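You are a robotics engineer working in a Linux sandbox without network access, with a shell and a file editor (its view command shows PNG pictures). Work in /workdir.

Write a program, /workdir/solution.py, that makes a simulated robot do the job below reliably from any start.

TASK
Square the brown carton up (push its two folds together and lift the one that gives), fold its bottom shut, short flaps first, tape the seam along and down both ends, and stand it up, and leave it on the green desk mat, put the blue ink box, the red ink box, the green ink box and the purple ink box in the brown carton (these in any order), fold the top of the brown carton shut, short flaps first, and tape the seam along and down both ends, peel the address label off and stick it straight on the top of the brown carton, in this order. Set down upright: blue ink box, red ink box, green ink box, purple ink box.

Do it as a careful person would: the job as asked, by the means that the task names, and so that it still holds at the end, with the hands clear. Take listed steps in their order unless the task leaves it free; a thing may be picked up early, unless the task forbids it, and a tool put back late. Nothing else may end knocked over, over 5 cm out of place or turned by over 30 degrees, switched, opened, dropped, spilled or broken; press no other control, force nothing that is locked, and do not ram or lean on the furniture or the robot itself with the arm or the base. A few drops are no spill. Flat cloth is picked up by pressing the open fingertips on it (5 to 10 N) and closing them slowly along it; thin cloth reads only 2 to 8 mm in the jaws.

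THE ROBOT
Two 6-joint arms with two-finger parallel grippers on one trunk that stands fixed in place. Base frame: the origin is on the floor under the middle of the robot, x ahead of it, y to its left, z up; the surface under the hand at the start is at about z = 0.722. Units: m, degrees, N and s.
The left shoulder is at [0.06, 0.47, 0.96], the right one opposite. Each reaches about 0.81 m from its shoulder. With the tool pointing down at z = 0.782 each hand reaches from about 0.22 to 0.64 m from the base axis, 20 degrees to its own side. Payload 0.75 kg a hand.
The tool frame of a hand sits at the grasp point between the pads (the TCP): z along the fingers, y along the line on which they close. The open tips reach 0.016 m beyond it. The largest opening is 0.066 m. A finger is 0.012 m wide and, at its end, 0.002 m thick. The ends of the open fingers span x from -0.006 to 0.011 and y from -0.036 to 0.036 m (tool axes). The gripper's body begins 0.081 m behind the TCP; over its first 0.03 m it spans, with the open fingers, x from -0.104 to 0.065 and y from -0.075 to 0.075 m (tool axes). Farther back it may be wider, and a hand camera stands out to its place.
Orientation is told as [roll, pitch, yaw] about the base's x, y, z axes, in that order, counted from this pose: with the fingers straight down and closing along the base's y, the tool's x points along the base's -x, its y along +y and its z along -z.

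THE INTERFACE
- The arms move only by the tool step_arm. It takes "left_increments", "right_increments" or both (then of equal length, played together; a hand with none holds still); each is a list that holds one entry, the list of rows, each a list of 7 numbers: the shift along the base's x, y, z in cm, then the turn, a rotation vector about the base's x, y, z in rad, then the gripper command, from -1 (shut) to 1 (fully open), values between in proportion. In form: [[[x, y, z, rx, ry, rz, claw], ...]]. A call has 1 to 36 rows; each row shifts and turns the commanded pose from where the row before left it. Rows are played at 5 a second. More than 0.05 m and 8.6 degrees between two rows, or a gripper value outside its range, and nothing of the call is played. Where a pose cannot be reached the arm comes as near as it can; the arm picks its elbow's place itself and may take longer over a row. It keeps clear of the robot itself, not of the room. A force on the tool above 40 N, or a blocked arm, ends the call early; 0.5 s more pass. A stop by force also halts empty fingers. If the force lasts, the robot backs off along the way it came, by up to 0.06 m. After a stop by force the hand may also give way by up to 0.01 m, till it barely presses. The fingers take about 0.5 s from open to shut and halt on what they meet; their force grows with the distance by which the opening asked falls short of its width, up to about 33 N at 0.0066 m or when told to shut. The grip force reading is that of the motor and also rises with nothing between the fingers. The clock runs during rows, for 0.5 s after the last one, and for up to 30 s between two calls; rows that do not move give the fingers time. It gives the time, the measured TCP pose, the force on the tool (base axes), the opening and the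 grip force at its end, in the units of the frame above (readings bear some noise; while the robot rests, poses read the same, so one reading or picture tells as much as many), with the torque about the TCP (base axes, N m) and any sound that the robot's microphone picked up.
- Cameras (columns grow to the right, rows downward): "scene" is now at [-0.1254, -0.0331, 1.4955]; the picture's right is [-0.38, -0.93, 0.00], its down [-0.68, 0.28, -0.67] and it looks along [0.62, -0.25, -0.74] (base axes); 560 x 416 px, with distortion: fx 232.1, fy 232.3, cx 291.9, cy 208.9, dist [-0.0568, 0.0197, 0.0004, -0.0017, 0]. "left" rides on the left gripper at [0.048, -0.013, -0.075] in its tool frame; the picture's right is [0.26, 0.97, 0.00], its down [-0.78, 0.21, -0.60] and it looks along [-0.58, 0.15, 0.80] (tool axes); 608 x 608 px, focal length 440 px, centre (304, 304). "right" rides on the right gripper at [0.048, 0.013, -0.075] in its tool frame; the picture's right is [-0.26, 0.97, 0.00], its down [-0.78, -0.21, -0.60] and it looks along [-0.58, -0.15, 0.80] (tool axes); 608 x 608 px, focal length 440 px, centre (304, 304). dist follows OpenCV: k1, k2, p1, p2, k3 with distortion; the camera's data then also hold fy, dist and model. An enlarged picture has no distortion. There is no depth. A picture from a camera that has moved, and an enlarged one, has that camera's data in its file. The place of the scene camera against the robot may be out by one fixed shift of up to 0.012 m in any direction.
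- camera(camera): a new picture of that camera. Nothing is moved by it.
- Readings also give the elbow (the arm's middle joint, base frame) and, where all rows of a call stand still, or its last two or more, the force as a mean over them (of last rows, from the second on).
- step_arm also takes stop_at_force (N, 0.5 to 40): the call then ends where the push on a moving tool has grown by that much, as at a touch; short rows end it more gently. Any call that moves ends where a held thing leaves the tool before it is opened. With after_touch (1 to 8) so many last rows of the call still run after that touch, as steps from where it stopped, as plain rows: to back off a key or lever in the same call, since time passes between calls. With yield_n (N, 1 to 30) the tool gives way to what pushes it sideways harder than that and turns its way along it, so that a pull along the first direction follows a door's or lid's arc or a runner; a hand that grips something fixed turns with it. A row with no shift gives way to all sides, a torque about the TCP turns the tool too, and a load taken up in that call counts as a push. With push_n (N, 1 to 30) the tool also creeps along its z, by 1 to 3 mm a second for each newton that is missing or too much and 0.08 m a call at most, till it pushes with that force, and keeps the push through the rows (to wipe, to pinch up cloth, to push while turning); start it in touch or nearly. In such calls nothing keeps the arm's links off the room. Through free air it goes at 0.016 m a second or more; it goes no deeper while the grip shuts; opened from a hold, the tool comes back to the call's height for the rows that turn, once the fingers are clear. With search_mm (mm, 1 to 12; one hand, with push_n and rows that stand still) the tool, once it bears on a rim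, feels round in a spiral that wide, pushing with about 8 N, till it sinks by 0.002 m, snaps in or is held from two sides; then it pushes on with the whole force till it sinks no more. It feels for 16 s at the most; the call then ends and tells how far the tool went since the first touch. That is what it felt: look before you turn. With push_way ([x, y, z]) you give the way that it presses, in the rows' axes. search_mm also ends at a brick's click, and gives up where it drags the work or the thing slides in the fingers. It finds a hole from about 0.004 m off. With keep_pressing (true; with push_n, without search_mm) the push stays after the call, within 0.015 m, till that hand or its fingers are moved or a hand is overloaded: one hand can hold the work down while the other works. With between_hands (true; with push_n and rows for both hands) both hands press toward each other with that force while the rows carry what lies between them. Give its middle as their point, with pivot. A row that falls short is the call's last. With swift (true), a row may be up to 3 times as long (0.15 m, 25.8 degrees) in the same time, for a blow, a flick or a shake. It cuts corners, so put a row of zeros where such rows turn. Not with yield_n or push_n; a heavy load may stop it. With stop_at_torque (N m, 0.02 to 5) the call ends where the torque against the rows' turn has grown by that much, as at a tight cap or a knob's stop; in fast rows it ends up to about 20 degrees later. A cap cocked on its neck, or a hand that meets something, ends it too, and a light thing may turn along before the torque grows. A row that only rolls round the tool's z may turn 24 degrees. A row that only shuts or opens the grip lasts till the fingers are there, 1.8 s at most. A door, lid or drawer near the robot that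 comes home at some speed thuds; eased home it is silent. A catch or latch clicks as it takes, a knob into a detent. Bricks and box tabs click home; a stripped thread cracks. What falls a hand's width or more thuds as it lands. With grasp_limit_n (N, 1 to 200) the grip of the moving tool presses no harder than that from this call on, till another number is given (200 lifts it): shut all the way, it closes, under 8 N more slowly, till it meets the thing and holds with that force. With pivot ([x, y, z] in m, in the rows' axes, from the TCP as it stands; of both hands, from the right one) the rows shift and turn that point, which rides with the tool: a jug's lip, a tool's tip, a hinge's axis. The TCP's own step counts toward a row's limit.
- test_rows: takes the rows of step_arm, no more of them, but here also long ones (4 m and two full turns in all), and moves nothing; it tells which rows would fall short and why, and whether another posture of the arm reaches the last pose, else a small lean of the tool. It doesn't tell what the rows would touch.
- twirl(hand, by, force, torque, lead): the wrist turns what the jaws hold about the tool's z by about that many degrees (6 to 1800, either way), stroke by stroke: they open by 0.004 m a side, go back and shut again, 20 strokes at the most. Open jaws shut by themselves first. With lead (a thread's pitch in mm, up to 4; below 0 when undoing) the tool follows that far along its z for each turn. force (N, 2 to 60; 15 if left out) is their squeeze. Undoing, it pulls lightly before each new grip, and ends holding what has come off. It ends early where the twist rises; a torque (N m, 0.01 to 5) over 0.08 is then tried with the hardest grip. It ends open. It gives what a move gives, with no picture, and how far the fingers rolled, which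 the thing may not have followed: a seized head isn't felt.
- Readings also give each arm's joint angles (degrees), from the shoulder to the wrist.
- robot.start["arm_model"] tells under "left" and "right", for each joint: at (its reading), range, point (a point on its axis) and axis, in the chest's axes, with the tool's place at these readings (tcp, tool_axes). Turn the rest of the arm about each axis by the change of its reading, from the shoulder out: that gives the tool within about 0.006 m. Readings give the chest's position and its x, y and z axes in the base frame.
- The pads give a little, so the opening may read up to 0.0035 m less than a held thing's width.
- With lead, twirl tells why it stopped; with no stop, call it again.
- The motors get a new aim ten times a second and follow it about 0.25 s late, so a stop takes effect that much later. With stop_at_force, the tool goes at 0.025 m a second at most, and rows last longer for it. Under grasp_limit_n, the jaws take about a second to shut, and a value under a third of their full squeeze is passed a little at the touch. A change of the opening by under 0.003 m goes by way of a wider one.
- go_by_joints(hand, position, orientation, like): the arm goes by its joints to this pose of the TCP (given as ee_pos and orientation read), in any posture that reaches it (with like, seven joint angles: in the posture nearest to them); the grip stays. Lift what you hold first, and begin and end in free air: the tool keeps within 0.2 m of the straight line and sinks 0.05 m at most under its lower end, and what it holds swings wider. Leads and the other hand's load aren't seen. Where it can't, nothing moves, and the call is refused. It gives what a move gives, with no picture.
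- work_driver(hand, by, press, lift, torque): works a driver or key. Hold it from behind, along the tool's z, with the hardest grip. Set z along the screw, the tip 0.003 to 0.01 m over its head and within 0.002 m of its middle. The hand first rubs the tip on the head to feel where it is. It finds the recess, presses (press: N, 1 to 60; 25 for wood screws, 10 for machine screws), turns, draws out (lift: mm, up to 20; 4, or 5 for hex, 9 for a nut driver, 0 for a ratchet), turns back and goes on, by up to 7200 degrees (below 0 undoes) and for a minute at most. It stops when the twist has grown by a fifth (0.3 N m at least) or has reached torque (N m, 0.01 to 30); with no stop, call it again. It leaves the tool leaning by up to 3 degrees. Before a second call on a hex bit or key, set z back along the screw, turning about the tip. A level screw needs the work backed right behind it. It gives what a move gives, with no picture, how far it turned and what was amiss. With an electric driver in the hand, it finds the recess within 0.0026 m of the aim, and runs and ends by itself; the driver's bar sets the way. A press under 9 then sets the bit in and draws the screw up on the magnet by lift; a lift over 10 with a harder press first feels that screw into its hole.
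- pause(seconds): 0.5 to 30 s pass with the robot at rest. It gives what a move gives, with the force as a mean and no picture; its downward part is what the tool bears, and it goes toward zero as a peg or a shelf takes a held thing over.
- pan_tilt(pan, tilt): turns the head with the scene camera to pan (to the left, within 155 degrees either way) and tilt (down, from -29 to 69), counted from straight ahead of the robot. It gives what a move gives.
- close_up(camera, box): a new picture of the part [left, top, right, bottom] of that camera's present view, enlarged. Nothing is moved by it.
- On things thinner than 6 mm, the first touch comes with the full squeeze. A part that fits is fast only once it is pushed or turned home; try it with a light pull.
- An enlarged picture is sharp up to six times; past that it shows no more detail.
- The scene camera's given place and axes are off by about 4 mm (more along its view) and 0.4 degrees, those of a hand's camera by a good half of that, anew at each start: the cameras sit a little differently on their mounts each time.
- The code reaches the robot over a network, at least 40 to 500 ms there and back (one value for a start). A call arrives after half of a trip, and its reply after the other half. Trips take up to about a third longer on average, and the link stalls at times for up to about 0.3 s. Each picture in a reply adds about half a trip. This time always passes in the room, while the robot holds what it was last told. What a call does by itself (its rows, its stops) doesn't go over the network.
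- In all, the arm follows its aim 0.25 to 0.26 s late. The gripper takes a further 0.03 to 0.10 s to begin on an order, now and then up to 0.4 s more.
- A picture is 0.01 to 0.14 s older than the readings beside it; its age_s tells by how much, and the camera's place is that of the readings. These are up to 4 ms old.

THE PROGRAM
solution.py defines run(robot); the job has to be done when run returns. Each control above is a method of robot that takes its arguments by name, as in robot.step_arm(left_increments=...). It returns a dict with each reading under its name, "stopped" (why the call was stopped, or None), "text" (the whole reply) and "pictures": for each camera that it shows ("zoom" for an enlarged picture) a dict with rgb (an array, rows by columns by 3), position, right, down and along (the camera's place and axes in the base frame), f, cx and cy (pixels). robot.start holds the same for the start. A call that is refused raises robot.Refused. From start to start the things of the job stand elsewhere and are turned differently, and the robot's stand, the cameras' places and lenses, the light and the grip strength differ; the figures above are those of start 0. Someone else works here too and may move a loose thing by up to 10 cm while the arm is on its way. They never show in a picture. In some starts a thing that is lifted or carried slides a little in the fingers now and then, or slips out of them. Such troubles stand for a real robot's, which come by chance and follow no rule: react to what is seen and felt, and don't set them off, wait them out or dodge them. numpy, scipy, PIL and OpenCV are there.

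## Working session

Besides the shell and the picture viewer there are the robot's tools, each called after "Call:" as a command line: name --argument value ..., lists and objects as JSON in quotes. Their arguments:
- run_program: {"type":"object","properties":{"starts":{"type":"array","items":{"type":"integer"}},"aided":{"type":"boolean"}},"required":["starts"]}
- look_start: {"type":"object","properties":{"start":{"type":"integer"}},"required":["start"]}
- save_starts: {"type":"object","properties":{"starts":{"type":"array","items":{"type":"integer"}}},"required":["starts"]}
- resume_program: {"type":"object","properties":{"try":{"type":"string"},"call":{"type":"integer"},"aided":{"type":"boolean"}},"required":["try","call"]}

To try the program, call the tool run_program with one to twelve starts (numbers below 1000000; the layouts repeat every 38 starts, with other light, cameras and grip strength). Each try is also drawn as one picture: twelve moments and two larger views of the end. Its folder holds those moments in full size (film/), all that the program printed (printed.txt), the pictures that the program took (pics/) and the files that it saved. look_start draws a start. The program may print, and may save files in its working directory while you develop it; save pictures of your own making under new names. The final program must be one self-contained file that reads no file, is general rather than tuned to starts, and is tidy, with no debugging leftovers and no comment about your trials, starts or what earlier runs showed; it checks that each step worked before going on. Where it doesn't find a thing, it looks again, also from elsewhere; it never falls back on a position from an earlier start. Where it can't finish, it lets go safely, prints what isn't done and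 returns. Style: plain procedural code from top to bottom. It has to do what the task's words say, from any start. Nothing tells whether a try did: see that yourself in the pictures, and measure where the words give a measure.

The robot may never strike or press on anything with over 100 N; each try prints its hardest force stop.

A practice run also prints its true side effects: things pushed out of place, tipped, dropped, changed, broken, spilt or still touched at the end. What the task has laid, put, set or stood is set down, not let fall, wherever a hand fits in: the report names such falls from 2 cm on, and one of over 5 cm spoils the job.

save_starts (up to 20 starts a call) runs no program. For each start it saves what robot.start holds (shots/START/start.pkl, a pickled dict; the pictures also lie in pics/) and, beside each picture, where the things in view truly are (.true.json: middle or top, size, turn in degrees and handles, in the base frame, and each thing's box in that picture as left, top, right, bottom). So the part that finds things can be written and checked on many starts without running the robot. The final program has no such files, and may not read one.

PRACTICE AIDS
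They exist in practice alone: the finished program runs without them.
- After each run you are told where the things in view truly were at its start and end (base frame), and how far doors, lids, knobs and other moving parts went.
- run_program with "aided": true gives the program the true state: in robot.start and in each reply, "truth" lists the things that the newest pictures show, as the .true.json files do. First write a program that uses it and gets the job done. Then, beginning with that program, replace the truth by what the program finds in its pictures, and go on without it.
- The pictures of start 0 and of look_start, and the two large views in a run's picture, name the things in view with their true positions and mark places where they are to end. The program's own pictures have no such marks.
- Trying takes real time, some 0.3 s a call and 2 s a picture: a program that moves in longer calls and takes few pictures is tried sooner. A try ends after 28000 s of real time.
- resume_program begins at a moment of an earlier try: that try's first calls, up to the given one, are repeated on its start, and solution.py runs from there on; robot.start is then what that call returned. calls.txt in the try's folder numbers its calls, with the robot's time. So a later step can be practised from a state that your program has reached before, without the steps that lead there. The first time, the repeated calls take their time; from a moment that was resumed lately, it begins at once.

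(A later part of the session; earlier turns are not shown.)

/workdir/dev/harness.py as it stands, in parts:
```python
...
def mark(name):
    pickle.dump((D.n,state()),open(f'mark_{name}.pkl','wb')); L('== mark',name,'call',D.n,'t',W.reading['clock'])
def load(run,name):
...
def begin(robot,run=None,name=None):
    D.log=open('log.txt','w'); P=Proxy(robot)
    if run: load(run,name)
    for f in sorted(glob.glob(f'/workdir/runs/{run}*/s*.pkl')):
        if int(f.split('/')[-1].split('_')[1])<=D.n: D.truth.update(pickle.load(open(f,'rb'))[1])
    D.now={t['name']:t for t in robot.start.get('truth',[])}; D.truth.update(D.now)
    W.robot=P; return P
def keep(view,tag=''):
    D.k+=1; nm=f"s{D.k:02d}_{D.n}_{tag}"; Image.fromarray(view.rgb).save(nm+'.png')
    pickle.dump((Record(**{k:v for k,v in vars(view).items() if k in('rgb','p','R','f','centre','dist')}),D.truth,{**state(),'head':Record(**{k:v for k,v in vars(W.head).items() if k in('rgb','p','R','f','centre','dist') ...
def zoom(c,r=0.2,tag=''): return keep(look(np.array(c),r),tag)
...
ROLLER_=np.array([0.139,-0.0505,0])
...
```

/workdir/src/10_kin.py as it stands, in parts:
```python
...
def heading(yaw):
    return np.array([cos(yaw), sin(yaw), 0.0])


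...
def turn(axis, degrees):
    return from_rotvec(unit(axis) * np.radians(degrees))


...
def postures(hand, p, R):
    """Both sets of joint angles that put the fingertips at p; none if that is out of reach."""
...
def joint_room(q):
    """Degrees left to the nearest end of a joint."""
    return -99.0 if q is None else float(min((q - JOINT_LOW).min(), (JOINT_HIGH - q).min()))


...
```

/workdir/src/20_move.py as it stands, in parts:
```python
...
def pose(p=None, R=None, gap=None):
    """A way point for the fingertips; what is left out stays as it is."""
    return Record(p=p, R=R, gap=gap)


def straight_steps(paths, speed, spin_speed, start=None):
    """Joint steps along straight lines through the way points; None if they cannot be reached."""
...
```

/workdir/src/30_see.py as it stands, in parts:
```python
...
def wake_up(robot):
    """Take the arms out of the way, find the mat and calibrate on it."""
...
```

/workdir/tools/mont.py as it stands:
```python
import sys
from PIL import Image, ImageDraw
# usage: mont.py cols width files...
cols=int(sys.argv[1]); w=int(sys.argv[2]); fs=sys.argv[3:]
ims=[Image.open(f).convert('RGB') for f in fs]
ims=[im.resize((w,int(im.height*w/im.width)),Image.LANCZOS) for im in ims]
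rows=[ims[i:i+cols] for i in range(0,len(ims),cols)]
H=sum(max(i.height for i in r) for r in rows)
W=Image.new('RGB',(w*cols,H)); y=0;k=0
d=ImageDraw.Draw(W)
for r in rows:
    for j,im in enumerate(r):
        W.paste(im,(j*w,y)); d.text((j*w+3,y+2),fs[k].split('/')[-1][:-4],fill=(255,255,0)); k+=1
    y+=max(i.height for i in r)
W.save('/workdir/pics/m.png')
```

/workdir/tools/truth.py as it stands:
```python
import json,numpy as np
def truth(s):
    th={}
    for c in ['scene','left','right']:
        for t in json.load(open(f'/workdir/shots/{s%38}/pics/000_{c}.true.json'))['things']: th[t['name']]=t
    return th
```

```bash
cd /workdir && python3 tools/plot.py; python3 - <<'E'
import sys; sys.path.insert(0,'tools')
from truth import truth
import collections
names=collections.Counter()
for s in range(38):
    T=truth(s); m=T['green desk mat']['top']; i=T['brown carton inside']; g=T.get('red tape gun'); l=T.get('address label')
    names.update(k for k in T if 'carton' not in k)
    print(s,m[:2],'C',i['top'][:2],int(i['yaw']),'G',g and (g['centre'][:2],int(g['yaw'])),'L',l and (l['centre'][:2],int(l['yaw'])))
print(names)
E
```

```text
0 [0.42, -0.19] C [0.376, -0.192] -82 G None L ([0.506, 0.139], -103)
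1 [0.42, -0.09] C [0.334, -0.059] -77 G None L ([0.544, 0.219], -78)
2 [0.47, -0.14] C [0.415, -0.07] -90 G None L ([0.556, 0.16], -90)
3 [0.42, -0.19] C [0.341, -0.132] -97 G None L ([0.561, 0.132], -122)
4 [0.47, -0.24] C [0.467, -0.22] -72 G None L ([0.549, 0.051], -100)
5 [0.42, -0.14] C [0.401, -0.139] -104 G None L ([0.526, 0.191], -89)
6 [0.42, -0.14] C [0.357, -0.091] -84 G None L ([0.579, 0.169], -96)
7 [0.42, -0.19] C [0.394, -0.156] -83 G None L ([0.511, 0.134], -95)
8 [0.37, -0.19] C [0.343, -0.19] -110 G None L ([0.47, 0.119], -88)
9 [0.42, -0.19] C [0.365, -0.12] -90 G None L ([0.506, 0.11], -90)
10 [0.47, -0.14] C [0.418, -0.094] -111 G None L ([0.611, 0.186], -96)
11 [0.52, -0.24] C [0.491, -0.25] -119 G None L ([0.612, 0.061], -104)
12 [0.42, -0.09] C [0.377, -0.052] -70 G None L ([0.532, 0.225], -82)
13 [0.47, -0.14] C [0.35, -0.113] -92 G None L ([0.645, 0.141], -81)
14 [0.42, -0.09] C [0.313, -0.085] -82 G None L ([0.499, 0.223], -85)
15 [0.47, -0.14] C [0.42, -0.131] -75 G None L ([0.63, 0.177], -94)
16 [0.47, -0.14] C [0.389, -0.074] -100 G None L ([0.656, 0.153], -103)
17 [0.42, -0.19] C [0.367, -0.139] -70 G None L ([0.545, 0.133], -108)
18 [0.47, -0.09] C [0.423, -0.08] -96 G None L ([0.629, 0.224], -110)
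19 [0.47, -0.24] C [0.409, -0.207] -87 G None L ([0.545, 0.066], -94)
20 [0.47, -0.14] C [0.366, -0.134] -91 G None L ([0.583, 0.143], -93)
21 [0.42, -0.24] C [0.399, -0.305] -24 G None L ([0.498, 0.039], -93)
22 [0.42, -0.19] C [0.416, -0.104] -116 G None L ([0.505, 0.11], -90)
23 [0.47, -0.14] C [0.383, -0.147] -75 G None L ([0.575, 0.161], -106)
24 [0.42, -0.09] C [0.383, -0.102] -78 G None L ([0.542, 0.223], -80)
25 [0.52, -0.09] C [0.445, -0.058] -84 G None L ([0.632, 0.205], -69)
26 [0.42, -0.24] C [0.322, -0.268] -93 G None L ([0.506, 0.09], -90)
27 [0.42, -0.09] C [0.404, -0.029] -108 G None L ([0.584, 0.227], -107)
28 [0.42, -0.09] C [0.399, -0.009] -97 G None L ([0.531, 0.234], -86)
29 [0.47, -0.24] C [0.465, -0.188] -119 G None L ([0.611, 0.062], -88)
30 [0.47, -0.24] C [0.442, -0.167] -97 G None L ([0.612, 0.042], -84)
31 [0.42, -0.19] C [0.365, -0.175] -59 G None L ([0.558, 0.105], -102)
32 [0.47, -0.14] C [0.415, -0.07] -90 G None L ([0.556, 0.16], -90)
33 [0.47, -0.19] C [0.405, -0.19] -88 G None L ([0.626, 0.111], -100)
34 [0.52, -0.24] C [0.496, -0.185] -117 G None L ([0.606, 0.044], -100)
35 [0.42, -0.19] C [0.322, -0.198] -92 G ([0.49, -0.513], 9) L ([0.527, 0.112], -97)
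36 [0.42, -0.19] C [0.422, -0.191] -100 G None L ([0.486, 0.138], -104)
37 [0.42, -0.09] C [0.4, -0.032] -91 G None L ([0.595, 0.204], -67)
Counter({'green desk mat': 38, 'blue ink box': 38, 'red ink box': 38, 'green ink box': 38, 'purple ink box': 38, 'address label': 38, 'label feeder': 20, 'red tape gun': 1})
```

View /workdir/pics/m1.png

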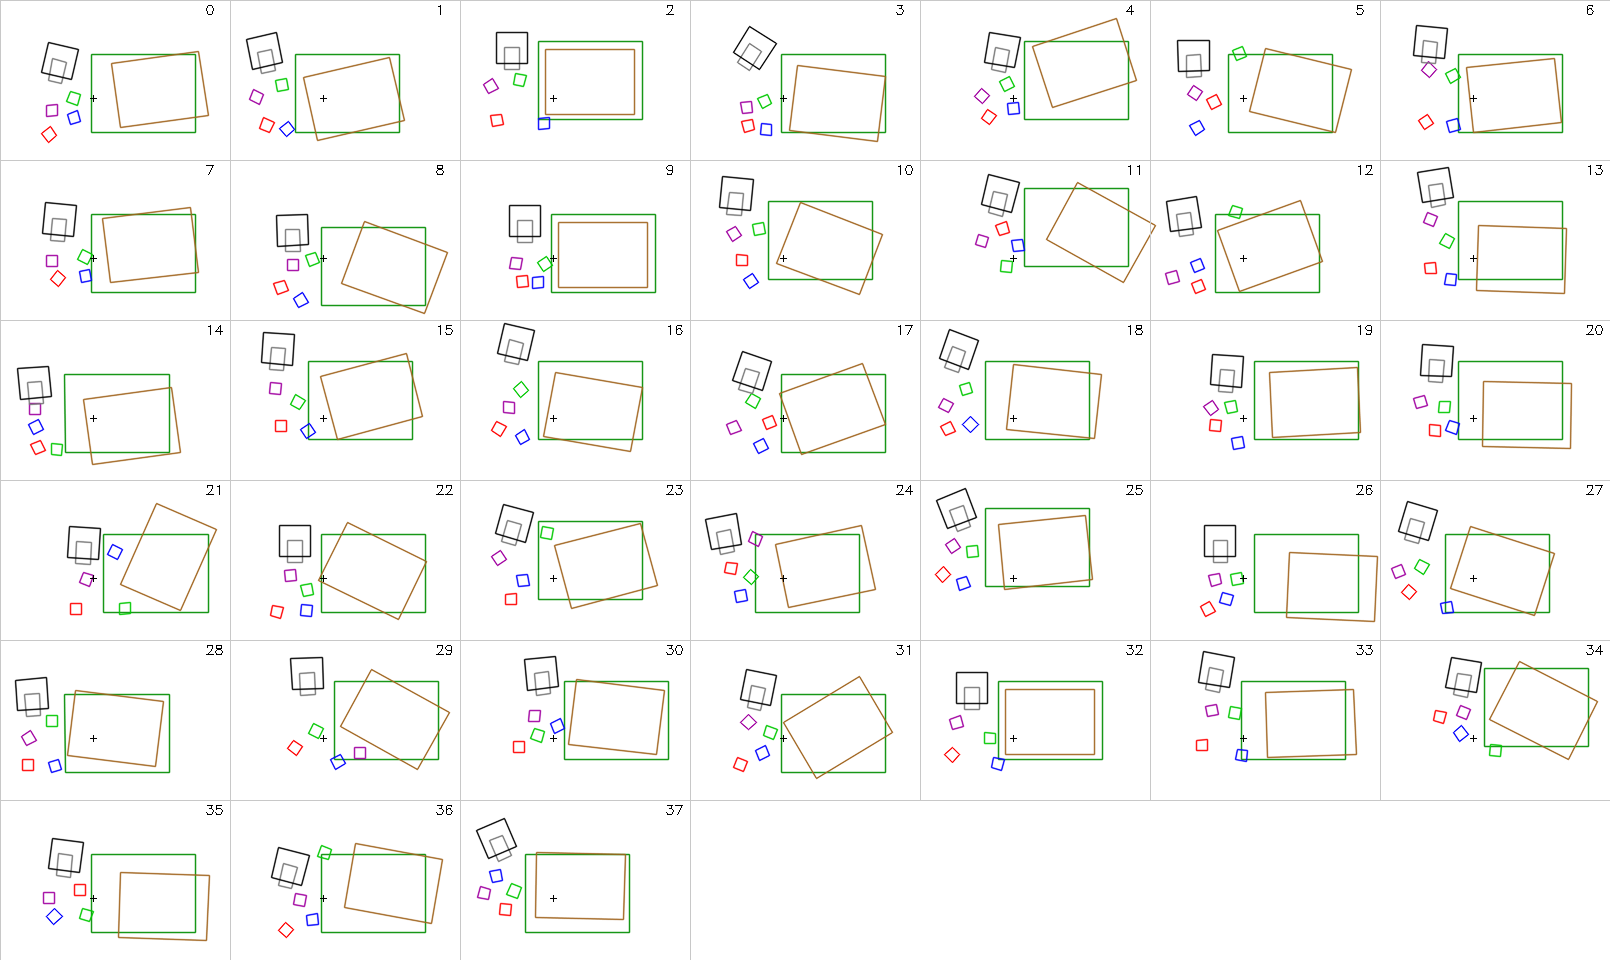

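```bash
cd /workdir && cat /tmp/feas.py | head -60; ls runs/036_start18 | head -40; ls runs/043_start18
```

```text
import sys; sys.path.insert(0,'/workdir/dev')
from harness import *
load('037','near'); W.g=(np.array([-.051,.019,.012]), 33)
for a in W.arm.values(): a.error=NO_ERROR
def room(h,path):
    best=(-99,None)
    for q in postures(h,path[0].p,path[0].R):
        qs=[]; m=99
        for w in path:
            q=posture_near(h,w.p,w.R,q)
            if q is None: m=-99; break
            qs.append(q); m=min(m,joint_room(q),abs(q[4])-12,(q[2]-30)/2)
        if m>best[0]: best=(m,qs)
    return best
for cx,cy in ((.40,-.09),(.40,-.14),(.40,-.18),(.44,-.09),(.44,-.14),(.48,-.09),(.48,-.14)):
  for a in (-30,-40,-50,-60,-70):
    out=[]
    for top in (.908,.841):
        c=np.array([cx,cy,top]); u=heading(a); t=-u; E=c+.1037*u
        at=lambda s,z,tilt: gtool(E+s*t+z*Z,tilt,t)
        first=[max(room('right',[at(-.035,-.05,k),at(-.012,.02,k),at(.02,.02,0)])[0],-9) for k in (-10,-30)]
        m,qs=room('right',[at(.02,.02,0),at(.1,.012,10),at(.2,.012,35),at(.22,0,55),at(.22,-.055,55),at(.24,.03,55)])
        best=(-99,)
        if qs:
          W.arm['right'].gap=.022
          B=[arm_balls('right',q,.022) for q in qs[2:]]
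          for yaw in range(-110,-19,15):
            for lean in (30,45,60):
              for s in (0,.04):
                ml,ql=room('left',[pose(c+s*u,leaning(yaw,lean,0))])
                if ml>2:
                    g=min(gap_between(arm_balls('left',ql[0],.066),b) for b in B)
                    if g>best[0]: best=(g,yaw,lean,s)
        out.append(f"1st {I(first)} run {m:.0f} hold {best[0]*1000:.0f} {best[1:]}")
    print(cx,cy,a,' | '.join(out))
calls.txt
film
film.png
log.txt
mark_hold.pkl
mark_long.pkl
pics
printed.txt
s01_173_.pkl
s01_173_.png
s02_176_.pkl
s02_176_.png
s03_186_.pkl
s03_186_.png
s04_189_.pkl
s04_189_.png
s05_192_.pkl
s05_192_.png
s06_195_.pkl
s06_195_.png
s07_198_.pkl
s07_198_.png
s08_200_.pkl
s08_200_.png
s09_204_.pkl
s09_204_.png
s10_209_.pkl
s10_209_.png
s11_216_.pkl
s11_216_.png
solution.py
calls.txt
film
film.png
log.txt
pics
printed.txt
s01_241_.pkl
s01_241_.png
s02_243_.pkl
s02_243_.png
s03_245_right.pkl
s03_245_right.png
s04_248_.pkl
s04_248_.png
s05_263_.pkl
s05_263_.png
s06_266_right.pkl
s06_266_right.png
solution.py
```

```bash
cd /workdir && python3 tools/mont.py 3 520 runs/036_start18/s10_209_.png runs/036_start18/s11_216_.png runs/043_start18/s01_241_.png runs/043_start18/s03_245_right.png runs/043_start18/s04_248_.png runs/043_start18/s06_266_right.png
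```

```text
(no output)
```

View /workdir/pics/m.png

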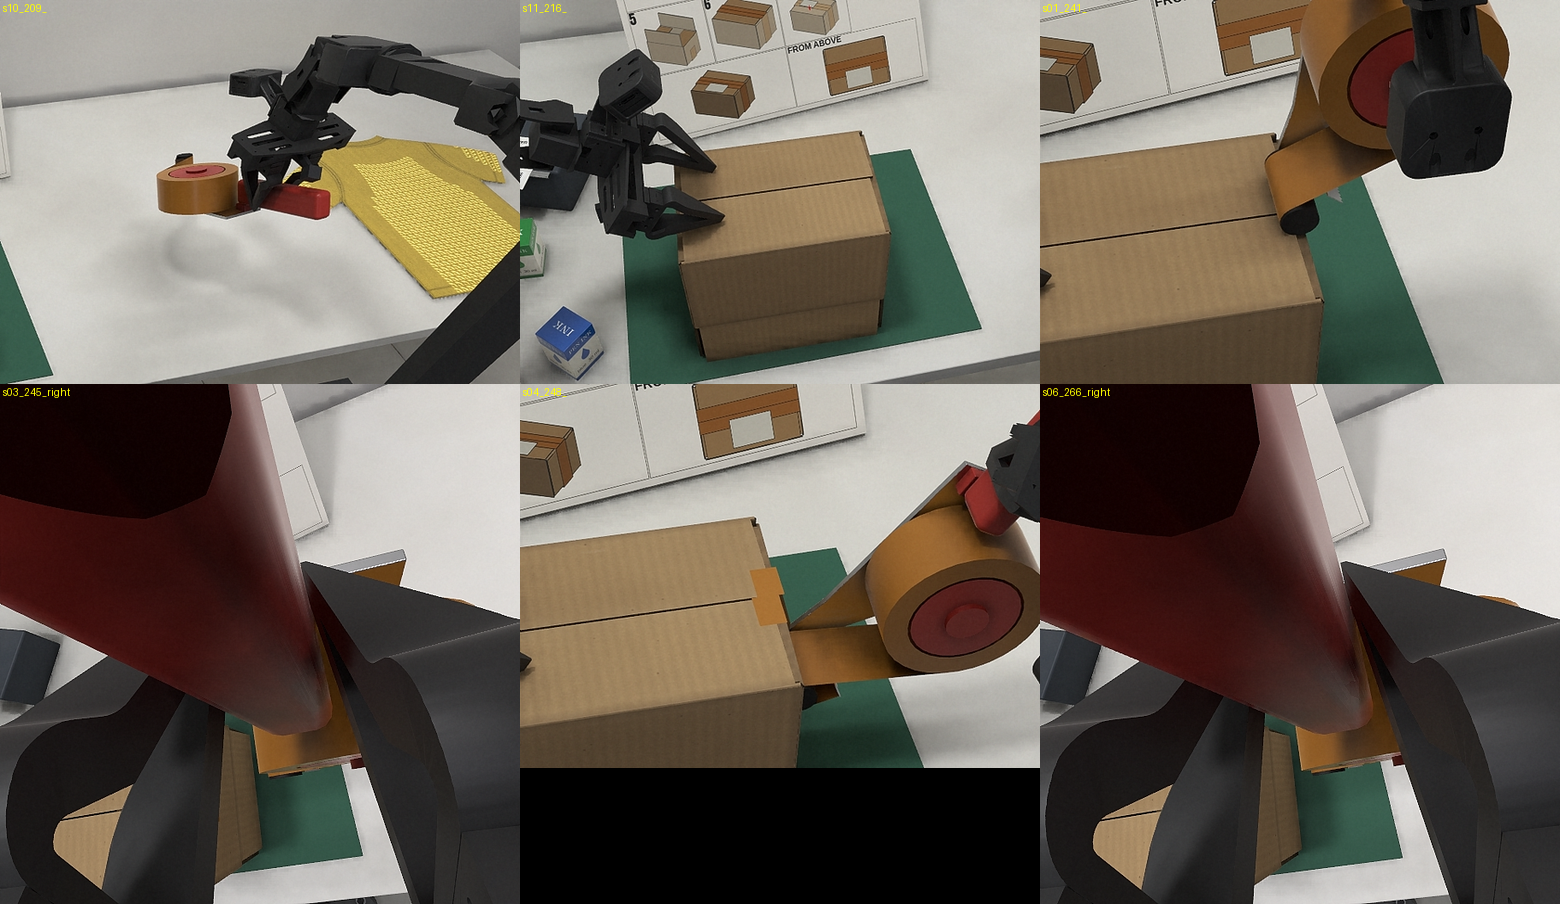

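```bash
cd /workdir && cat > /tmp/feas2.py <<'E'
import sys; sys.path.insert(0,'/workdir/dev')
from harness import *
load('037','near')
for a in W.arm.values(): a.error=NO_ERROR
def gt(roller,tilt,t,bank,beta,gz):
    Rtg=np.array([(-cos(beta),0,sin(beta)),(0,1,0),(-sin(beta),0,-cos(beta))]).T
    Rg=turn(t,bank)@turn(np.cross(Z,t),tilt)@np.column_stack([-Z,-t,np.cross(Z,t)])
    return pose(roller+Rg@(np.array([-.046,-.018,gz])-ROLLER_),Rg@Rtg.T)
def room(h,path):
    best=(-99,None)
    for q in postures(h,path[0].p,path[0].R):
        s=straight_steps({h:path},0.1,30,{h:Record(p=path[0].p,R=path[0].R,gap=0.,q=q)})
        if s is None: continue
        Q=np.array([x[0] for x in s[h]]); m=min(min(joint_room(q) for q in Q)+5,abs(Q[:,4]).min())
        if m>best[0]: best=(m,Q)
    return best
for beta,gz,bank in ((33,-.019,0),(42,0,0),(42,0,10)):
  print(beta,bank)
  for cx,cy in ((.36,-.09),(.40,-.09),(.40,-.15),(.45,-.09),(.45,-.15)):
    out=[]
    for a in (0,-15,-30,-45,-60,-75,-90):
      r=[]
      for top in (.908,.841):
        c=np.array([cx,cy,top]); u=heading(a); t=-u; E=c+.1037*u
        at=lambda s,z,tilt: gt(E+s*t+z*Z,tilt,t,bank,beta,gz)
        m,Q=room('right',[at(-.035,-.06,-10),at(-.012,.02,-10),at(.02,.02,0),at(.1,.012,10),at(.2,.012,35),at(.22,0,50),at(.22,-.055,50),at(.24,.03,50)])
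        r.append(m)
      out.append('%3d:%3d %3d'%(a,*r))
    print('  ',cx,cy,' | '.join(out))
E
python3 /tmp/feas2.py
```

```text
33 0
   0.36 -0.09   0:-99   0 | -15:-99 -99 | -30:-99 -99 | -45:-99 -99 | -60:-99 -99 | -75:-99 -99 | -90:-99 -99
   0.4 -0.09   0:-99 -99 | -15:-99 -99 | -30:-99 -99 | -45:-99 -99 | -60:-99 -99 | -75:-99 -99 | -90:-99 -99
   0.4 -0.15   0:-99 -99 | -15:-99 -99 | -30:-99 -99 | -45:-99 -99 | -60:-99 -99 | -75:-99 -99 | -90:-99 -99
   0.45 -0.09   0:-99 -99 | -15:-99 -99 | -30:-99 -99 | -45:-99 -99 | -60:-99 -99 | -75:-99 -99 | -90:-99 -99
   0.45 -0.15   0:-99 -99 | -15:-99   2 | -30:-99 -99 | -45:-99 -99 | -60:-99 -99 | -75:-99 -99 | -90:-99 -99
42 0
   0.36 -0.09   0:-99 -99 | -15:-99 -99 | -30:-99 -99 | -45:-99 -99 | -60:-99 -99 | -75:-99 -99 | -90:-99 -99
   0.4 -0.09   0:-99 -99 | -15:-99 -99 | -30:-99 -99 | -45:-99 -99 | -60:-99 -99 | -75:-99 -99 | -90:-99 -99
   0.4 -0.15   0:-99 -99 | -15:-99 -99 | -30:-99 -99 | -45:-99 -99 | -60:-99 -99 | -75:-99 -99 | -90:-99 -99
   0.45 -0.09   0:-99 -99 | -15:-99 -99 | -30:-99 -99 | -45:-99 -99 | -60:-99 -99 | -75:-99 -99 | -90:-99 -99
   0.45 -0.15   0:-99 -99 | -15:-99 -99 | -30:-99 -99 | -45:-99 -99 | -60:-99 -99 | -75:-99 -99 | -90:-99 -99
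42 10
   0.36 -0.09   0:-99 -99 | -15:-99 -99 | -30:-99 -99 | -45:-99 -99 | -60:-99 -99 | -75:-99 -99 | -90:-99 -99
   0.4 -0.09   0:-99 -99 | -15:-99 -99 | -30:-99 -99 | -45:-99 -99 | -60:-99 -99 | -75:-99 -99 | -90:-99 -99
   0.4 -0.15   0:-99 -99 | -15:-99 -99 | -30:-99 -99 | -45:-99 -99 | -60:-99 -99 | -75:-99 -99 | -90:-99 -99
   0.45 -0.09   0:-99 -99 | -15:-99 -99 | -30:-99 -99 | -45:-99 -99 | -60:-99 -99 | -75:-99 -99 | -90:-99 -99
   0.45 -0.15   0:-99 -99 | -15:-99 -99 | -30:-99 -99 | -45:-99 -99 | -60:-99 -99 | -75:-99 -99 | -90:-99 -99
```

```bash
cd /workdir && sed -i '/^for beta,gz,bank/,$d' /tmp/feas2.py && cat > /tmp/feas3.py <<'E'
exec(open('/tmp/feas2.py').read())
for beta,gz,bank in ((33,-.019,0),(42,0,-10)):
 for a in (-30,-60,-90):
  print(beta,bank,a)
  c=np.array([.42,-.12,.908]); u=heading(a); t=-u; E=c+.1037*u
  for s,z,k in ((-.035,-.06,-10),(.1,.012,10),(.2,.012,35),(.22,-.055,50)):
    w=gt(E+s*t+z*Z,k,t,bank,beta,gz); print('  ',mm(w.p),'z',I(w.R[:,2]*100),[I(q) for q in postures('right',w.p,w.R)])
E
python3 /tmp/feas3.py
```

```text
33 0 -30
   605 -205 1025 z 34 77 -54 ['12 27 75 58 54 111', '12 27 75 -122 -54 -69']
   433 -105 1108 z 50 68 -54 ['40 -3 100 26 28 138', '40 -3 100 -154 -28 -42']
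   277 -16 1090 z 69 57 -45 ['78 -2 107 -65 38 -140', '78 -2 107 115 -38 40']
   224 15 997 z 78 52 -35 ['91 13 111 -89 52 -117', '91 13 111 91 -52 63']
33 0 -60
   538 -286 1025 z 68 50 -54 ['13 1 112 61 23 120', '13 1 112 -119 -23 -60']
   438 -114 1108 z 77 34 -54 ['53 -1 98 -43 37 -138', '53 -1 98 137 -37 42']
   349 42 1090 z 88 15 -45 ['78 27 65 -63 70 -137', '78 27 65 117 -70 43']
   318 95 997 z 93 6 -35 ['84 47 53 -71 78 -139', '84 47 53 109 -78 41']
33 0 -90
   439 -323 1025 z 84 9 -54 ['33 -18 133 -64 24 -91', '33 -18 133 116 -24 89']
   439 -124 1108 z 84 -9 -54 ['62 11 82 -57 70 -111', '62 11 82 123 -70 69']
   439 56 1090 z 84 -31 -45 []
   439 117 997 z 84 -42 -35 []
42 -10 -30
   580 -248 1022 z 32 79 -52 ['6 22 85 63 57 102', '6 22 85 -117 -57 -78']
   407 -150 1105 z 52 67 -52 ['37 -12 111 31 26 132', '37 -12 111 -149 -26 -48']
   253 -58 1088 z 75 52 -41 ['84 -9 116 -73 46 -127', '84 -9 116 107 -46 53']
   202 -23 995 z 85 44 -29 ['97 11 117 -89 63 -108', '97 11 117 91 -63 72']
42 -10 -60
   495 -311 1022 z 67 52 -52 ['9 -7 123 71 26 106', '9 -7 123 -109 -26 -74']
   394 -139 1105 z 79 32 -52 ['58 -9 108 -51 40 -127', '58 -9 108 129 -40 53']
   307 17 1088 z 91 8 -41 ['84 24 73 -67 77 -127', '84 24 73 113 -77 53']
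   280 73 995 z 95 -4 -29 ['89 47 56 -73 87 -130', '89 47 56 107 -87 50']
42 -10 -90
   389 -323 1022 z 85 12 -52 ['40 -27 141 -68 29 -86', '40 -27 141 112 -29 94']
   387 -124 1105 z 85 -12 -52 ['69 8 88 -59 75 -103', '69 8 88 121 -75 77']
   390 56 1088 z 83 -38 -41 []
   395 117 995 z 81 -51 -29 []
```

```bash
cd /workdir && python3 /tmp/feas.py
```

```text
0.4 -0.09 -30 1st 21 12 run -64 hold 71 (-95, 60, 0.04) | 1st 23 16 run 3 hold 71 (-95, 60, 0.04)
0.4 -0.09 -40 1st 22 22 run -56 hold 56 (-95, 60, 0.04) | 1st 13 13 run -66 hold 56 (-95, 60, 0.04)
0.4 -0.09 -50 1st 10 10 run -48 hold 21 (-110, 60, 0) | 1st 4 4 run -60 hold 20 (-110, 60, 0)
0.4 -0.09 -60 1st -9 -9 run -99 hold -99000 () | 1st -9 4 run -99 hold -99000 ()
0.4 -0.09 -70 1st -9 -9 run -99 hold -99000 () | 1st -8 13 run -99 hold -99000 ()
0.4 -0.14 -30 1st 23 13 run -69 hold 48 (-80, 60, 0.04) | 1st 28 17 run 6 hold 71 (-95, 60, 0.04)
0.4 -0.14 -40 1st 26 23 run -63 hold 37 (-95, 60, 0) | 1st 17 17 run -74 hold 37 (-95, 60, 0)
0.4 -0.14 -50 1st 18 18 run -55 hold 20 (-95, 60, 0) | 1st 7 7 run -65 hold 18 (-95, 60, 0)
0.4 -0.14 -60 1st -5 -5 run -5 hold -31 (-95, 60, 0) | 1st -5 -5 run -5 hold -39 (-80, 45, 0)
0.4 -0.14 -70 1st -9 -9 run -99 hold -99000 () | 1st -9 8 run -99 hold -99000 ()
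0.4 -0.18 -30 1st 24 13 run -72 hold 48 (-95, 60, 0) | 1st 29 17 run 10 hold 48 (-95, 60, 0)
0.4 -0.18 -40 1st 30 23 run -67 hold 37 (-95, 60, 0) | 1st 22 22 run 1 hold 37 (-95, 60, 0)
0.4 -0.18 -50 1st 21 21 run -61 hold 26 (-95, 60, 0) | 1st 12 12 run -71 hold 27 (-95, 60, 0)
0.4 -0.18 -60 1st 10 10 run -55 hold -29 (-95, 60, 0) | 1st 3 3 run -66 hold -22 (-95, 60, 0)
0.4 -0.18 -70 1st -9 -9 run -99 hold -99000 () | 1st -9 4 run 2 hold -29 (-95, 60, 0)
0.44 -0.09 -30 1st 14 -3 run -64 hold 71 (-95, 60, 0.04) | 1st 20 6 run 6 hold 71 (-95, 60, 0.04)
0.44 -0.09 -40 1st 22 15 run -55 hold 54 (-95, 60, 0.04) | 1st 16 16 run -66 hold 53 (-110, 60, 0)
0.44 -0.09 -50 1st 16 16 run -45 hold 11 (-110, 60, 0) | 1st 7 7 run -57 hold 9 (-110, 60, 0)
0.44 -0.09 -60 1st -9 -9 run -99 hold -99000 () | 1st -9 -9 run -99 hold -99000 ()
0.44 -0.09 -70 1st -9 -9 run -99 hold -99000 () | 1st -7 11 run -99 hold -99000 ()
0.44 -0.14 -30 1st 16 0 run -69 hold 48 (-80, 60, 0.04) | 1st 22 7 run 9 hold 48 (-80, 60, 0.04)
0.44 -0.14 -40 1st 24 16 run -62 hold 37 (-95, 60, 0) | 1st 20 20 run -74 hold 37 (-95, 60, 0)
0.44 -0.14 -50 1st 20 20 run -54 hold 9 (-95, 60, 0) | 1st 10 10 run -64 hold 9 (-95, 60, 0)
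0.44 -0.14 -60 1st 2 2 run -48 hold -30 (-80, 45, 0) | 1st 3 3 run -60 hold -30 (-80, 60, 0.04)
0.44 -0.14 -70 1st -9 -9 run -99 hold -99000 () | 1st -9 6 run -99 hold -99000 ()
0.48 -0.09 -30 1st 3 -9 run -64 hold 48 (-80, 60, 0.04) | 1st 12 -9 run 10 hold 48 (-80, 60, 0.04)
0.48 -0.09 -40 1st 15 5 run -54 hold 37 (-95, 60, 0) | 1st 20 11 run -65 hold 37 (-95, 60, 0)
0.48 -0.09 -50 1st 19 19 run -44 hold -8 (-95, 60, 0) | 1st 10 10 run -53 hold -15 (-95, 60, 0)
0.48 -0.09 -60 1st -6 -6 run -99 hold -99000 () | 1st -7 -7 run -99 hold -99000 ()
0.48 -0.09 -70 1st -9 -9 run -99 hold -99000 () | 1st -9 9 run -99 hold -99000 ()
0.48 -0.14 -30 1st 7 -9 run -70 hold 32 (-80, 60, 0) | 1st 14 -9 run 13 hold 32 (-80, 60, 0)
0.48 -0.14 -40 1st 17 6 run -62 hold 19 (-80, 60, 0) | 1st 23 12 run 4 hold 19 (-80, 60, 0)
0.48 -0.14 -50 1st 23 19 run -53 hold -22 (-80, 60, 0) | 1st 13 13 run -63 hold -23 (-80, 60, 0)
0.48 -0.14 -60 1st 8 8 run -44 hold -39 (-80, 60, 0) | 1st 5 5 run -56 hold -27 (-80, 60, 0)
0.48 -0.14 -70 1st -9 -9 run -99 hold -99000 () | 1st -9 5 run -99 hold -99000 ()
```

```bash
cd /workdir
cat > solution.py <<'E'
import sys; sys.path.insert(0,'/workdir/dev')
from harness import *
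def run(robot):
    P=begin(robot); wake_up(P); mark('cal')
    keep(W.head,'head')
    zoom(W.mat,0.5,'wide'); zoom(W.mat,0.25,'mat'); zoom(W.mat+0.27*Y+0.03*Z,0.22,'left'); zoom(W.mat-0.32*Y,0.18,'gun')
E
```

```text
(no output)
```

Call:
run_program --starts '[11,21,26,12,8,14]' --aided true

```text
start 11: the program ran to its end; ended at 106 s after 61 calls; force stops 0; side effects: none; picture: runs/046_start11/film.png
truly, at the start (base frame, m): brown carton middle [0.534, -0.275, 0.724], turned -119.0 degrees; green desk mat top [0.52, -0.24, 0.722], turned -90.0 degrees; blue ink box middle [0.451, -0.017, 0.752], turned 8.0 degrees; brown carton inside top [0.491, -0.25, 0.795], turned -119.0 degrees; red ink box middle [0.516, 0.042, 0.751], turned -163.0 degrees; green ink box middle [0.37, 0.028, 0.751], turned -7.0 degrees; purple ink box middle [0.469, 0.122, 0.751], turned 163.0 degrees; address label middle [0.612, 0.061, 0.795], turned -104.0 degrees; brown carton left bottom flap middle [0.473, -0.206, 0.73], turned to 0.0 degrees (shut 90.0, open 0.0); brown carton front bottom flap middle [0.455, -0.23, 0.724], turned to 0.0 degrees (shut 90.0, open 0.0); brown carton back bottom flap middle [0.386, -0.352, 0.733], turned to 0.0 degrees (shut 90.0, open 0.0); brown carton left wall middle [0.549, -0.248, 0.73], turned to 2.0 degrees (shut 90.0, open 0.0); brown carton back wall middle [0.466, -0.397, 0.733], turned to 178.0 degrees (shut 90.0, open 0.0); brown carton left top flap middle [0.625, -0.291, 0.73], turned to 0.0 degrees (shut 90.0, open 0.0); label feeder middle [0.651, 0.052, 0.757], turned -104.0 degrees; brown carton front top flap middle [0.614, -0.319, 0.724], turned to 0.0 degrees (shut 90.0, open 0.0)
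truly, at the end (base frame, m): brown carton middle [0.534, -0.275, 0.724], turned -119.0 degrees; green desk mat top [0.52, -0.24, 0.722], turned -90.0 degrees; blue ink box middle [0.451, -0.017, 0.752], turned 8.0 degrees; brown carton inside top [0.491, -0.25, 0.795], turned -119.0 degrees; red ink box middle [0.516, 0.042, 0.751], turned -163.0 degrees; green ink box middle [0.37, 0.028, 0.751], turned -7.0 degrees; purple ink box middle [0.469, 0.122, 0.751], turned 163.0 degrees; address label middle [0.612, 0.061, 0.795], turned -104.0 degrees
truly, parts that move: brown carton left bottom flap turns from 90 (shut) to 0 (open) degrees: 0 at the start, 0 to 0 on the way, 0 at the end; brown carton front bottom flap turns from 90 (shut) to 0 (open) degrees: 0 at the start, 0 to 0 on the way, 0 at the end; brown carton back bottom flap turns from 90 (shut) to 0 (open) degrees: 0 at the start, 0 to 0 on the way, 0 at the end; brown carton left wall turns from 90 (shut) to 0 (open) degrees: 2 at the start, 2 to 2 on the way, 2 at the end; brown carton back wall turns from 90 (shut) to 0 (open) degrees: 178 at the start, 178 to 178 on the way, 178 at the end; brown carton left top flap turns from 90 (shut) to 0 (open) degrees: 0 at the start, 0 to 0 on the way, 0 at the end; brown carton front top flap turns from 90 (shut) to 0 (open) degrees: 0 at the start, 0 to 0 on the way, 0 at the end; brown carton right bottom flap turns from 90 (shut) to 0 (open) degrees: -0 at the start, -0 to -0 on the way, -0 at the end

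start 21: the program ran to its end; ended at 120 s after 62 calls; force stops 0; side effects: none; picture: runs/046_start21/film.png
truly, at the start (base frame, m): green desk mat top [0.42, -0.24, 0.722], turned -90.0 degrees; blue ink box middle [0.503, -0.082, 0.753], turned -113.0 degrees; brown carton inside top [0.399, -0.305, 0.795], turned -24.0 degrees; red ink box middle [0.284, 0.067, 0.751], turned 88.0 degrees; green ink box middle [0.287, -0.121, 0.753], turned -86.0 degrees; purple ink box middle [0.399, 0.028, 0.751], turned 159.0 degrees; address label middle [0.498, 0.039, 0.795], turned -93.0 degrees; brown carton left bottom flap middle [0.356, -0.327, 0.73], turned to 0.0 degrees (shut 90.0, open 0.0); label feeder middle [0.538, 0.037, 0.757], turned -93.0 degrees; brown carton front bottom flap middle [0.382, -0.343, 0.724], turned to 0.0 degrees (shut 90.0, open 0.0); brown carton left wall middle [0.391, -0.247, 0.73], turned to 2.0 degrees (shut 90.0, open 0.0); brown carton left top flap middle [0.427, -0.167, 0.73], turned to 0.0 degrees (shut 90.0, open 0.0); brown carton back bottom flap middle [0.509, -0.4, 0.733], turned to 0.0 degrees (shut 90.0, open 0.0); brown carton back wall middle [0.547, -0.316, 0.733], turned to 178.0 degrees (shut 90.0, open 0.0); brown carton front top flap middle [0.456, -0.176, 0.724], turned to 0.0 degrees (shut 90.0, open 0.0); brown carton back top flap middle [0.584, -0.233, 0.733], turned to 0.0 degrees (shut 90.0, open 0.0)
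truly, at the end (base frame, m): brown carton middle [0.419, -0.259, 0.724], turned -24.0 degrees; green desk mat top [0.42, -0.24, 0.722], turned -90.0 degrees; blue ink box middle [0.503, -0.082, 0.753], turned -113.0 degrees; brown carton inside top [0.399, -0.305, 0.795], turned -24.0 degrees; red ink box middle [0.284, 0.067, 0.751], turned 88.0 degrees; green ink box middle [0.287, -0.121, 0.753], turned -86.0 degrees; purple ink box middle [0.399, 0.028, 0.751], turned 159.0 degrees; address label middle [0.498, 0.039, 0.795], turned -93.0 degrees
truly, parts that move: brown carton left bottom flap turns from 90 (shut) to 0 (open) degrees: 0 at the start, 0 to 0 on the way, 0 at the end; brown carton front bottom flap turns from 90 (shut) to 0 (open) degrees: 0 at the start, 0 to 0 on the way, 0 at the end; brown carton left wall turns from 90 (shut) to 0 (open) degrees: 2 at the start, 2 to 2 on the way, 2 at the end; brown carton left top flap turns from 90 (shut) to 0 (open) degrees: 0 at the start, 0 to 0 on the way, 0 at the end; brown carton back bottom flap turns from 90 (shut) to 0 (open) degrees: 0 at the start, 0 to 0 on the way, 0 at the end; brown carton back wall turns from 90 (shut) to 0 (open) degrees: 178 at the start, 178 to 178 on the way, 178 at the end; brown carton front top flap turns from 90 (shut) to 0 (open) degrees: 0 at the start, 0 to 0 on the way, 0 at the end; brown carton back top flap turns from 90 (shut) to 0 (open) degrees: 0 at the start, 0 to 0 on the way, 0 at the end

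start 26: the program ran to its end; ended at 106 s after 62 calls; force stops 0; side effects: none; picture: runs/046_start26/film.png
truly, at the start (base frame, m): brown carton middle [0.372, -0.27, 0.724], turned -93.0 degrees; green desk mat top [0.42, -0.24, 0.722], turned -90.0 degrees; blue ink box middle [0.323, 0.066, 0.751], turned -16.0 degrees; brown carton inside top [0.322, -0.268, 0.795], turned -93.0 degrees; red ink box middle [0.283, 0.138, 0.751], turned 118.0 degrees; green ink box middle [0.399, 0.026, 0.751], turned -81.0 degrees; purple ink box middle [0.396, 0.109, 0.751], turned 15.0 degrees; address label middle [0.506, 0.09, 0.795], turned -90.0 degrees; brown carton left wall middle [0.373, -0.24, 0.73], turned to 2.0 degrees (shut 90.0, open 0.0); brown carton left bottom flap middle [0.286, -0.235, 0.73], turned to 0.0 degrees (shut 90.0, open 0.0); brown carton front bottom flap middle [0.281, -0.265, 0.724], turned to 0.0 degrees (shut 90.0, open 0.0); brown carton left top flap middle [0.461, -0.245, 0.73], turned to 0.0 degrees (shut 90.0, open 0.0); brown carton front top flap middle [0.463, -0.275, 0.724], turned to 0.0 degrees (shut 90.0, open 0.0); brown carton back wall middle [0.364, -0.41, 0.733], turned to 178.0 degrees (shut 90.0, open 0.0); brown carton back bottom flap middle [0.273, -0.405, 0.733], turned to 0.0 degrees (shut 90.0, open 0.0); brown carton back top flap middle [0.455, -0.415, 0.733], turned to 0.0 degrees (shut 90.0, open 0.0)
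truly, at the end (base frame, m): brown carton middle [0.372, -0.27, 0.724], turned -93.0 degrees; green desk mat top [0.42, -0.24, 0.722], turned -90.0 degrees; blue ink box middle [0.323, 0.066, 0.751], turned -16.0 degrees; brown carton inside top [0.322, -0.268, 0.795], turned -93.0 degrees; red ink box middle [0.283, 0.138, 0.751], turned 118.0 degrees; green ink box middle [0.399, 0.026, 0.751], turned -81.0 degrees; purple ink box middle [0.396, 0.109, 0.751], turned 15.0 degrees; address label middle [0.506, 0.09, 0.795], turned -90.0 degrees
truly, parts that move: brown carton left wall turns from 90 (shut) to 0 (open) degrees: 2 at the start, 2 to 2 on the way, 2 at the end; brown carton left bottom flap turns from 90 (shut) to 0 (open) degrees: 0 at the start, 0 to 0 on the way, 0 at the end; brown carton front bottom flap turns from 90 (shut) to 0 (open) degrees: 0 at the start, 0 to 0 on the way, 0 at the end; brown carton left top flap turns from 90 (shut) to 0 (open) degrees: 0 at the start, 0 to 0 on the way, 0 at the end; brown carton front top flap turns from 90 (shut) to 0 (open) degrees: 0 at the start, 0 to 0 on the way, 0 at the end; brown carton back wall turns from 90 (shut) to 0 (open) degrees: 178 at the start, 178 to 178 on the way, 178 at the end; brown carton back bottom flap turns from 90 (shut) to 0 (open) degrees: 0 at the start, 0 to 0 on the way, 0 at the end; brown carton back top flap turns from 90 (shut) to 0 (open) degrees: 0 at the start, 0 to 0 on the way, 0 at the end

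start 12: the program ran to its end; ended at 135 s after 62 calls; force stops 0; side effects: none; picture: runs/046_start12/film.png
truly, at the start (base frame, m): green desk mat top [0.42, -0.09, 0.722], turned -90.0 degrees; blue ink box middle [0.374, 0.177, 0.751], turned 113.0 degrees; brown carton inside top [0.377, -0.052, 0.795], turned -70.0 degrees; red ink box middle [0.293, 0.173, 0.751], turned -67.0 degrees; green ink box middle [0.58, 0.03, 0.752], turned -107.0 degrees; purple ink box middle [0.328, 0.274, 0.751], turned 105.0 degrees; address label middle [0.532, 0.225, 0.795], turned -82.0 degrees; brown carton back wall middle [0.473, -0.166, 0.733], turned to 178.0 degrees (shut 90.0, open 0.0); brown carton back bottom flap middle [0.387, -0.198, 0.733], turned to 0.0 degrees (shut 90.0, open 0.0); brown carton front bottom flap middle [0.338, -0.067, 0.724], turned to 0.0 degrees (shut 90.0, open 0.0); brown carton left wall middle [0.413, -0.007, 0.73], turned to 2.0 degrees (shut 90.0, open 0.0); brown carton left bottom flap middle [0.331, -0.037, 0.73], turned to 0.0 degrees (shut 90.0, open 0.0); brown carton back top flap middle [0.558, -0.134, 0.733], turned to 0.0 degrees (shut 90.0, open 0.0); brown carton front top flap middle [0.509, -0.003, 0.724], turned to 0.0 degrees (shut 90.0, open 0.0); brown carton left top flap middle [0.495, 0.024, 0.73], turned to 0.0 degrees (shut 90.0, open 0.0); label feeder middle [0.572, 0.23, 0.757], turned -82.0 degrees
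truly, at the end (base frame, m): brown carton middle [0.424, -0.035, 0.724], turned -70.0 degrees; green desk mat top [0.42, -0.09, 0.722], turned -90.0 degrees; blue ink box middle [0.374, 0.177, 0.751], turned 113.0 degrees; brown carton inside top [0.377, -0.052, 0.795], turned -70.0 degrees; red ink box middle [0.293, 0.173, 0.751], turned -67.0 degrees; green ink box middle [0.58, 0.03, 0.752], turned -107.0 degrees; purple ink box middle [0.328, 0.274, 0.751], turned 105.0 degrees; address label middle [0.532, 0.225, 0.795], turned -82.0 degrees
truly, parts that move: brown carton back wall turns from 90 (shut) to 0 (open) degrees: 178 at the start, 178 to 178 on the way, 178 at the end; brown carton back bottom flap turns from 90 (shut) to 0 (open) degrees: 0 at the start, 0 to 0 on the way, 0 at the end; brown carton front bottom flap turns from 90 (shut) to 0 (open) degrees: 0 at the start, 0 to 0 on the way, 0 at the end; brown carton left wall turns from 90 (shut) to 0 (open) degrees: 2 at the start, 2 to 2 on the way, 2 at the end; brown carton left bottom flap turns from 90 (shut) to 0 (open) degrees: 0 at the start, 0 to 0 on the way, 0 at the end; brown carton back top flap turns from 90 (shut) to 0 (open) degrees: 0 at the start, 0 to 0 on the way, 0 at the end; brown carton front top flap turns from 90 (shut) to 0 (open) degrees: 0 at the start, 0 to 0 on the way, 0 at the end; brown carton left top flap turns from 90 (shut) to 0 (open) degrees: 0 at the start, 0 to 0 on the way, 0 at the end

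start 8: the program ran to its end; ended at 142 s after 61 calls; force stops 0; side effects: none; picture: runs/046_start8/film.png
truly, at the start (base frame, m): brown carton middle [0.39, -0.207, 0.724], turned -110.0 degrees; green desk mat top [0.37, -0.19, 0.722], turned -90.0 degrees; blue ink box middle [0.241, 0.088, 0.751], turned 121.0 degrees; brown carton inside top [0.343, -0.19, 0.795], turned -110.0 degrees; red ink box middle [0.291, 0.164, 0.751], turned -69.0 degrees; green ink box middle [0.399, 0.042, 0.751], turned -159.0 degrees; purple ink box middle [0.377, 0.117, 0.751], turned 90.0 degrees; address label middle [0.47, 0.119, 0.795], turned -88.0 degrees; brown carton left wall middle [0.4, -0.178, 0.73], turned to 2.0 degrees (shut 90.0, open 0.0); brown carton left bottom flap middle [0.318, -0.148, 0.73], turned to 0.0 degrees (shut 90.0, open 0.0); brown carton front bottom flap middle [0.304, -0.175, 0.724], turned to 0.0 degrees (shut 90.0, open 0.0); brown carton back wall middle [0.342, -0.338, 0.733], turned to 178.0 degrees (shut 90.0, open 0.0); brown carton back bottom flap middle [0.256, -0.307, 0.733], turned to 0.0 degrees (shut 90.0, open 0.0); brown carton left top flap middle [0.482, -0.208, 0.73], turned to 0.0 degrees (shut 90.0, open 0.0); brown carton front top flap middle [0.476, -0.238, 0.724], turned to 0.0 degrees (shut 90.0, open 0.0); brown carton back top flap middle [0.427, -0.369, 0.733], turned to 0.0 degrees (shut 90.0, open 0.0)
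truly, at the end (base frame, m): brown carton middle [0.39, -0.207, 0.724], turned -110.0 degrees; green desk mat top [0.37, -0.19, 0.722], turned -90.0 degrees; blue ink box middle [0.241, 0.088, 0.751], turned 121.0 degrees; brown carton inside top [0.343, -0.19, 0.795], turned -110.0 degrees; red ink box middle [0.291, 0.164, 0.751], turned -69.0 degrees; green ink box middle [0.399, 0.042, 0.751], turned -159.0 degrees; purple ink box middle [0.377, 0.117, 0.751], turned 90.0 degrees; address label middle [0.47, 0.119, 0.795], turned -88.0 degrees; red tape gun middle [0.435, -0.521, 0.749], turned 10.0 degrees
truly, parts that move: brown carton left wall turns from 90 (shut) to 0 (open) degrees: 2 at the start, 2 to 2 on the way, 2 at the end; brown carton left bottom flap turns from 90 (shut) to 0 (open) degrees: 0 at the start, 0 to 0 on the way, 0 at the end; brown carton front bottom flap turns from 90 (shut) to 0 (open) degrees: 0 at the start, 0 to 0 on the way, 0 at the end; brown carton back wall turns from 90 (shut) to 0 (open) degrees: 178 at the start, 178 to 178 on the way, 178 at the end; brown carton back bottom flap turns from 90 (shut) to 0 (open) degrees: 0 at the start, 0 to 0 on the way, 0 at the end; brown carton left top flap turns from 90 (shut) to 0 (open) degrees: 0 at the start, 0 to 0 on the way, 0 at the end; brown carton front top flap turns from 90 (shut) to 0 (open) degrees: 0 at the start, 0 to 0 on the way, 0 at the end; brown carton back top flap turns from 90 (shut) to 0 (open) degrees: 0 at the start, 0 to 0 on the way, 0 at the end

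start 14: the program ran to its end; ended at 129 s after 62 calls; force stops 0; side effects: none; picture: runs/046_start14/film.png
truly, at the start (base frame, m): brown carton middle [0.363, -0.078, 0.724], turned -82.0 degrees; green desk mat top [0.42, -0.09, 0.722], turned -90.0 degrees; blue ink box middle [0.369, 0.221, 0.751], turned 24.0 degrees; brown carton inside top [0.313, -0.085, 0.795], turned -82.0 degrees; red ink box middle [0.29, 0.213, 0.751], turned 25.0 degrees; green ink box middle [0.283, 0.141, 0.751], turned -5.0 degrees; purple ink box middle [0.437, 0.224, 0.751], turned -89.0 degrees; address label middle [0.499, 0.223, 0.795], turned -85.0 degrees; brown carton left wall middle [0.358, -0.048, 0.73], turned to 2.0 degrees (shut 90.0, open 0.0); brown carton left bottom flap middle [0.272, -0.06, 0.73], turned to 0.0 degrees (shut 90.0, open 0.0); brown carton front bottom flap middle [0.272, -0.091, 0.724], turned to 0.0 degrees (shut 90.0, open 0.0); brown carton left top flap middle [0.445, -0.036, 0.73], turned to 0.0 degrees (shut 90.0, open 0.0); brown carton front top flap middle [0.453, -0.066, 0.724], turned to 0.0 degrees (shut 90.0, open 0.0); brown carton back wall middle [0.382, -0.217, 0.733], turned to 178.0 degrees (shut 90.0, open 0.0); brown carton back bottom flap middle [0.291, -0.229, 0.733], turned to 0.0 degrees (shut 90.0, open 0.0); brown carton back top flap middle [0.472, -0.204, 0.733], turned to 0.0 degrees (shut 90.0, open 0.0)
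truly, at the end (base frame, m): brown carton middle [0.363, -0.078, 0.724], turned -82.0 degrees; green desk mat top [0.42, -0.09, 0.722], turned -90.0 degrees; blue ink box middle [0.369, 0.221, 0.751], turned 24.0 degrees; brown carton inside top [0.313, -0.085, 0.795], turned -82.0 degrees; red ink box middle [0.29, 0.213, 0.751], turned 25.0 degrees; green ink box middle [0.283, 0.141, 0.751], turned -5.0 degrees; purple ink box middle [0.437, 0.224, 0.751], turned -89.0 degrees; address label middle [0.499, 0.223, 0.795], turned -85.0 degrees
truly, parts that move: brown carton left wall turns from 90 (shut) to 0 (open) degrees: 2 at the start, 2 to 2 on the way, 2 at the end; brown carton left bottom flap turns from 90 (shut) to 0 (open) degrees: 0 at the start, 0 to 0 on the way, 0 at the end; brown carton front bottom flap turns from 90 (shut) to 0 (open) degrees: 0 at the start, 0 to 0 on the way, 0 at the end; brown carton left top flap turns from 90 (shut) to 0 (open) degrees: 0 at the start, 0 to 0 on the way, 0 at the end; brown carton front top flap turns from 90 (shut) to 0 (open) degrees: 0 at the start, 0 to 0 on the way, 0 at the end; brown carton back wall turns from 90 (shut) to 0 (open) degrees: 178 at the start, 178 to 178 on the way, 178 at the end; brown carton back bottom flap turns from 90 (shut) to 0 (open) degrees: 0 at the start, 0 to 0 on the way, 0 at the end; brown carton back top flap turns from 90 (shut) to 0 (open) degrees: 0 at the start, 0 to 0 on the way, 0 at the end
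```

```bash
cd /workdir; python3 tools/mont.py 3 560 runs/046_start*/s02_*wide.png runs/046_start{11,21,14}/s04_*left.png; python3 -c "
from PIL import Image; import glob; print(Image.open(glob.glob('runs/046_start11/s02*png')[0]).size)"
```

```text
(560, 414)
```

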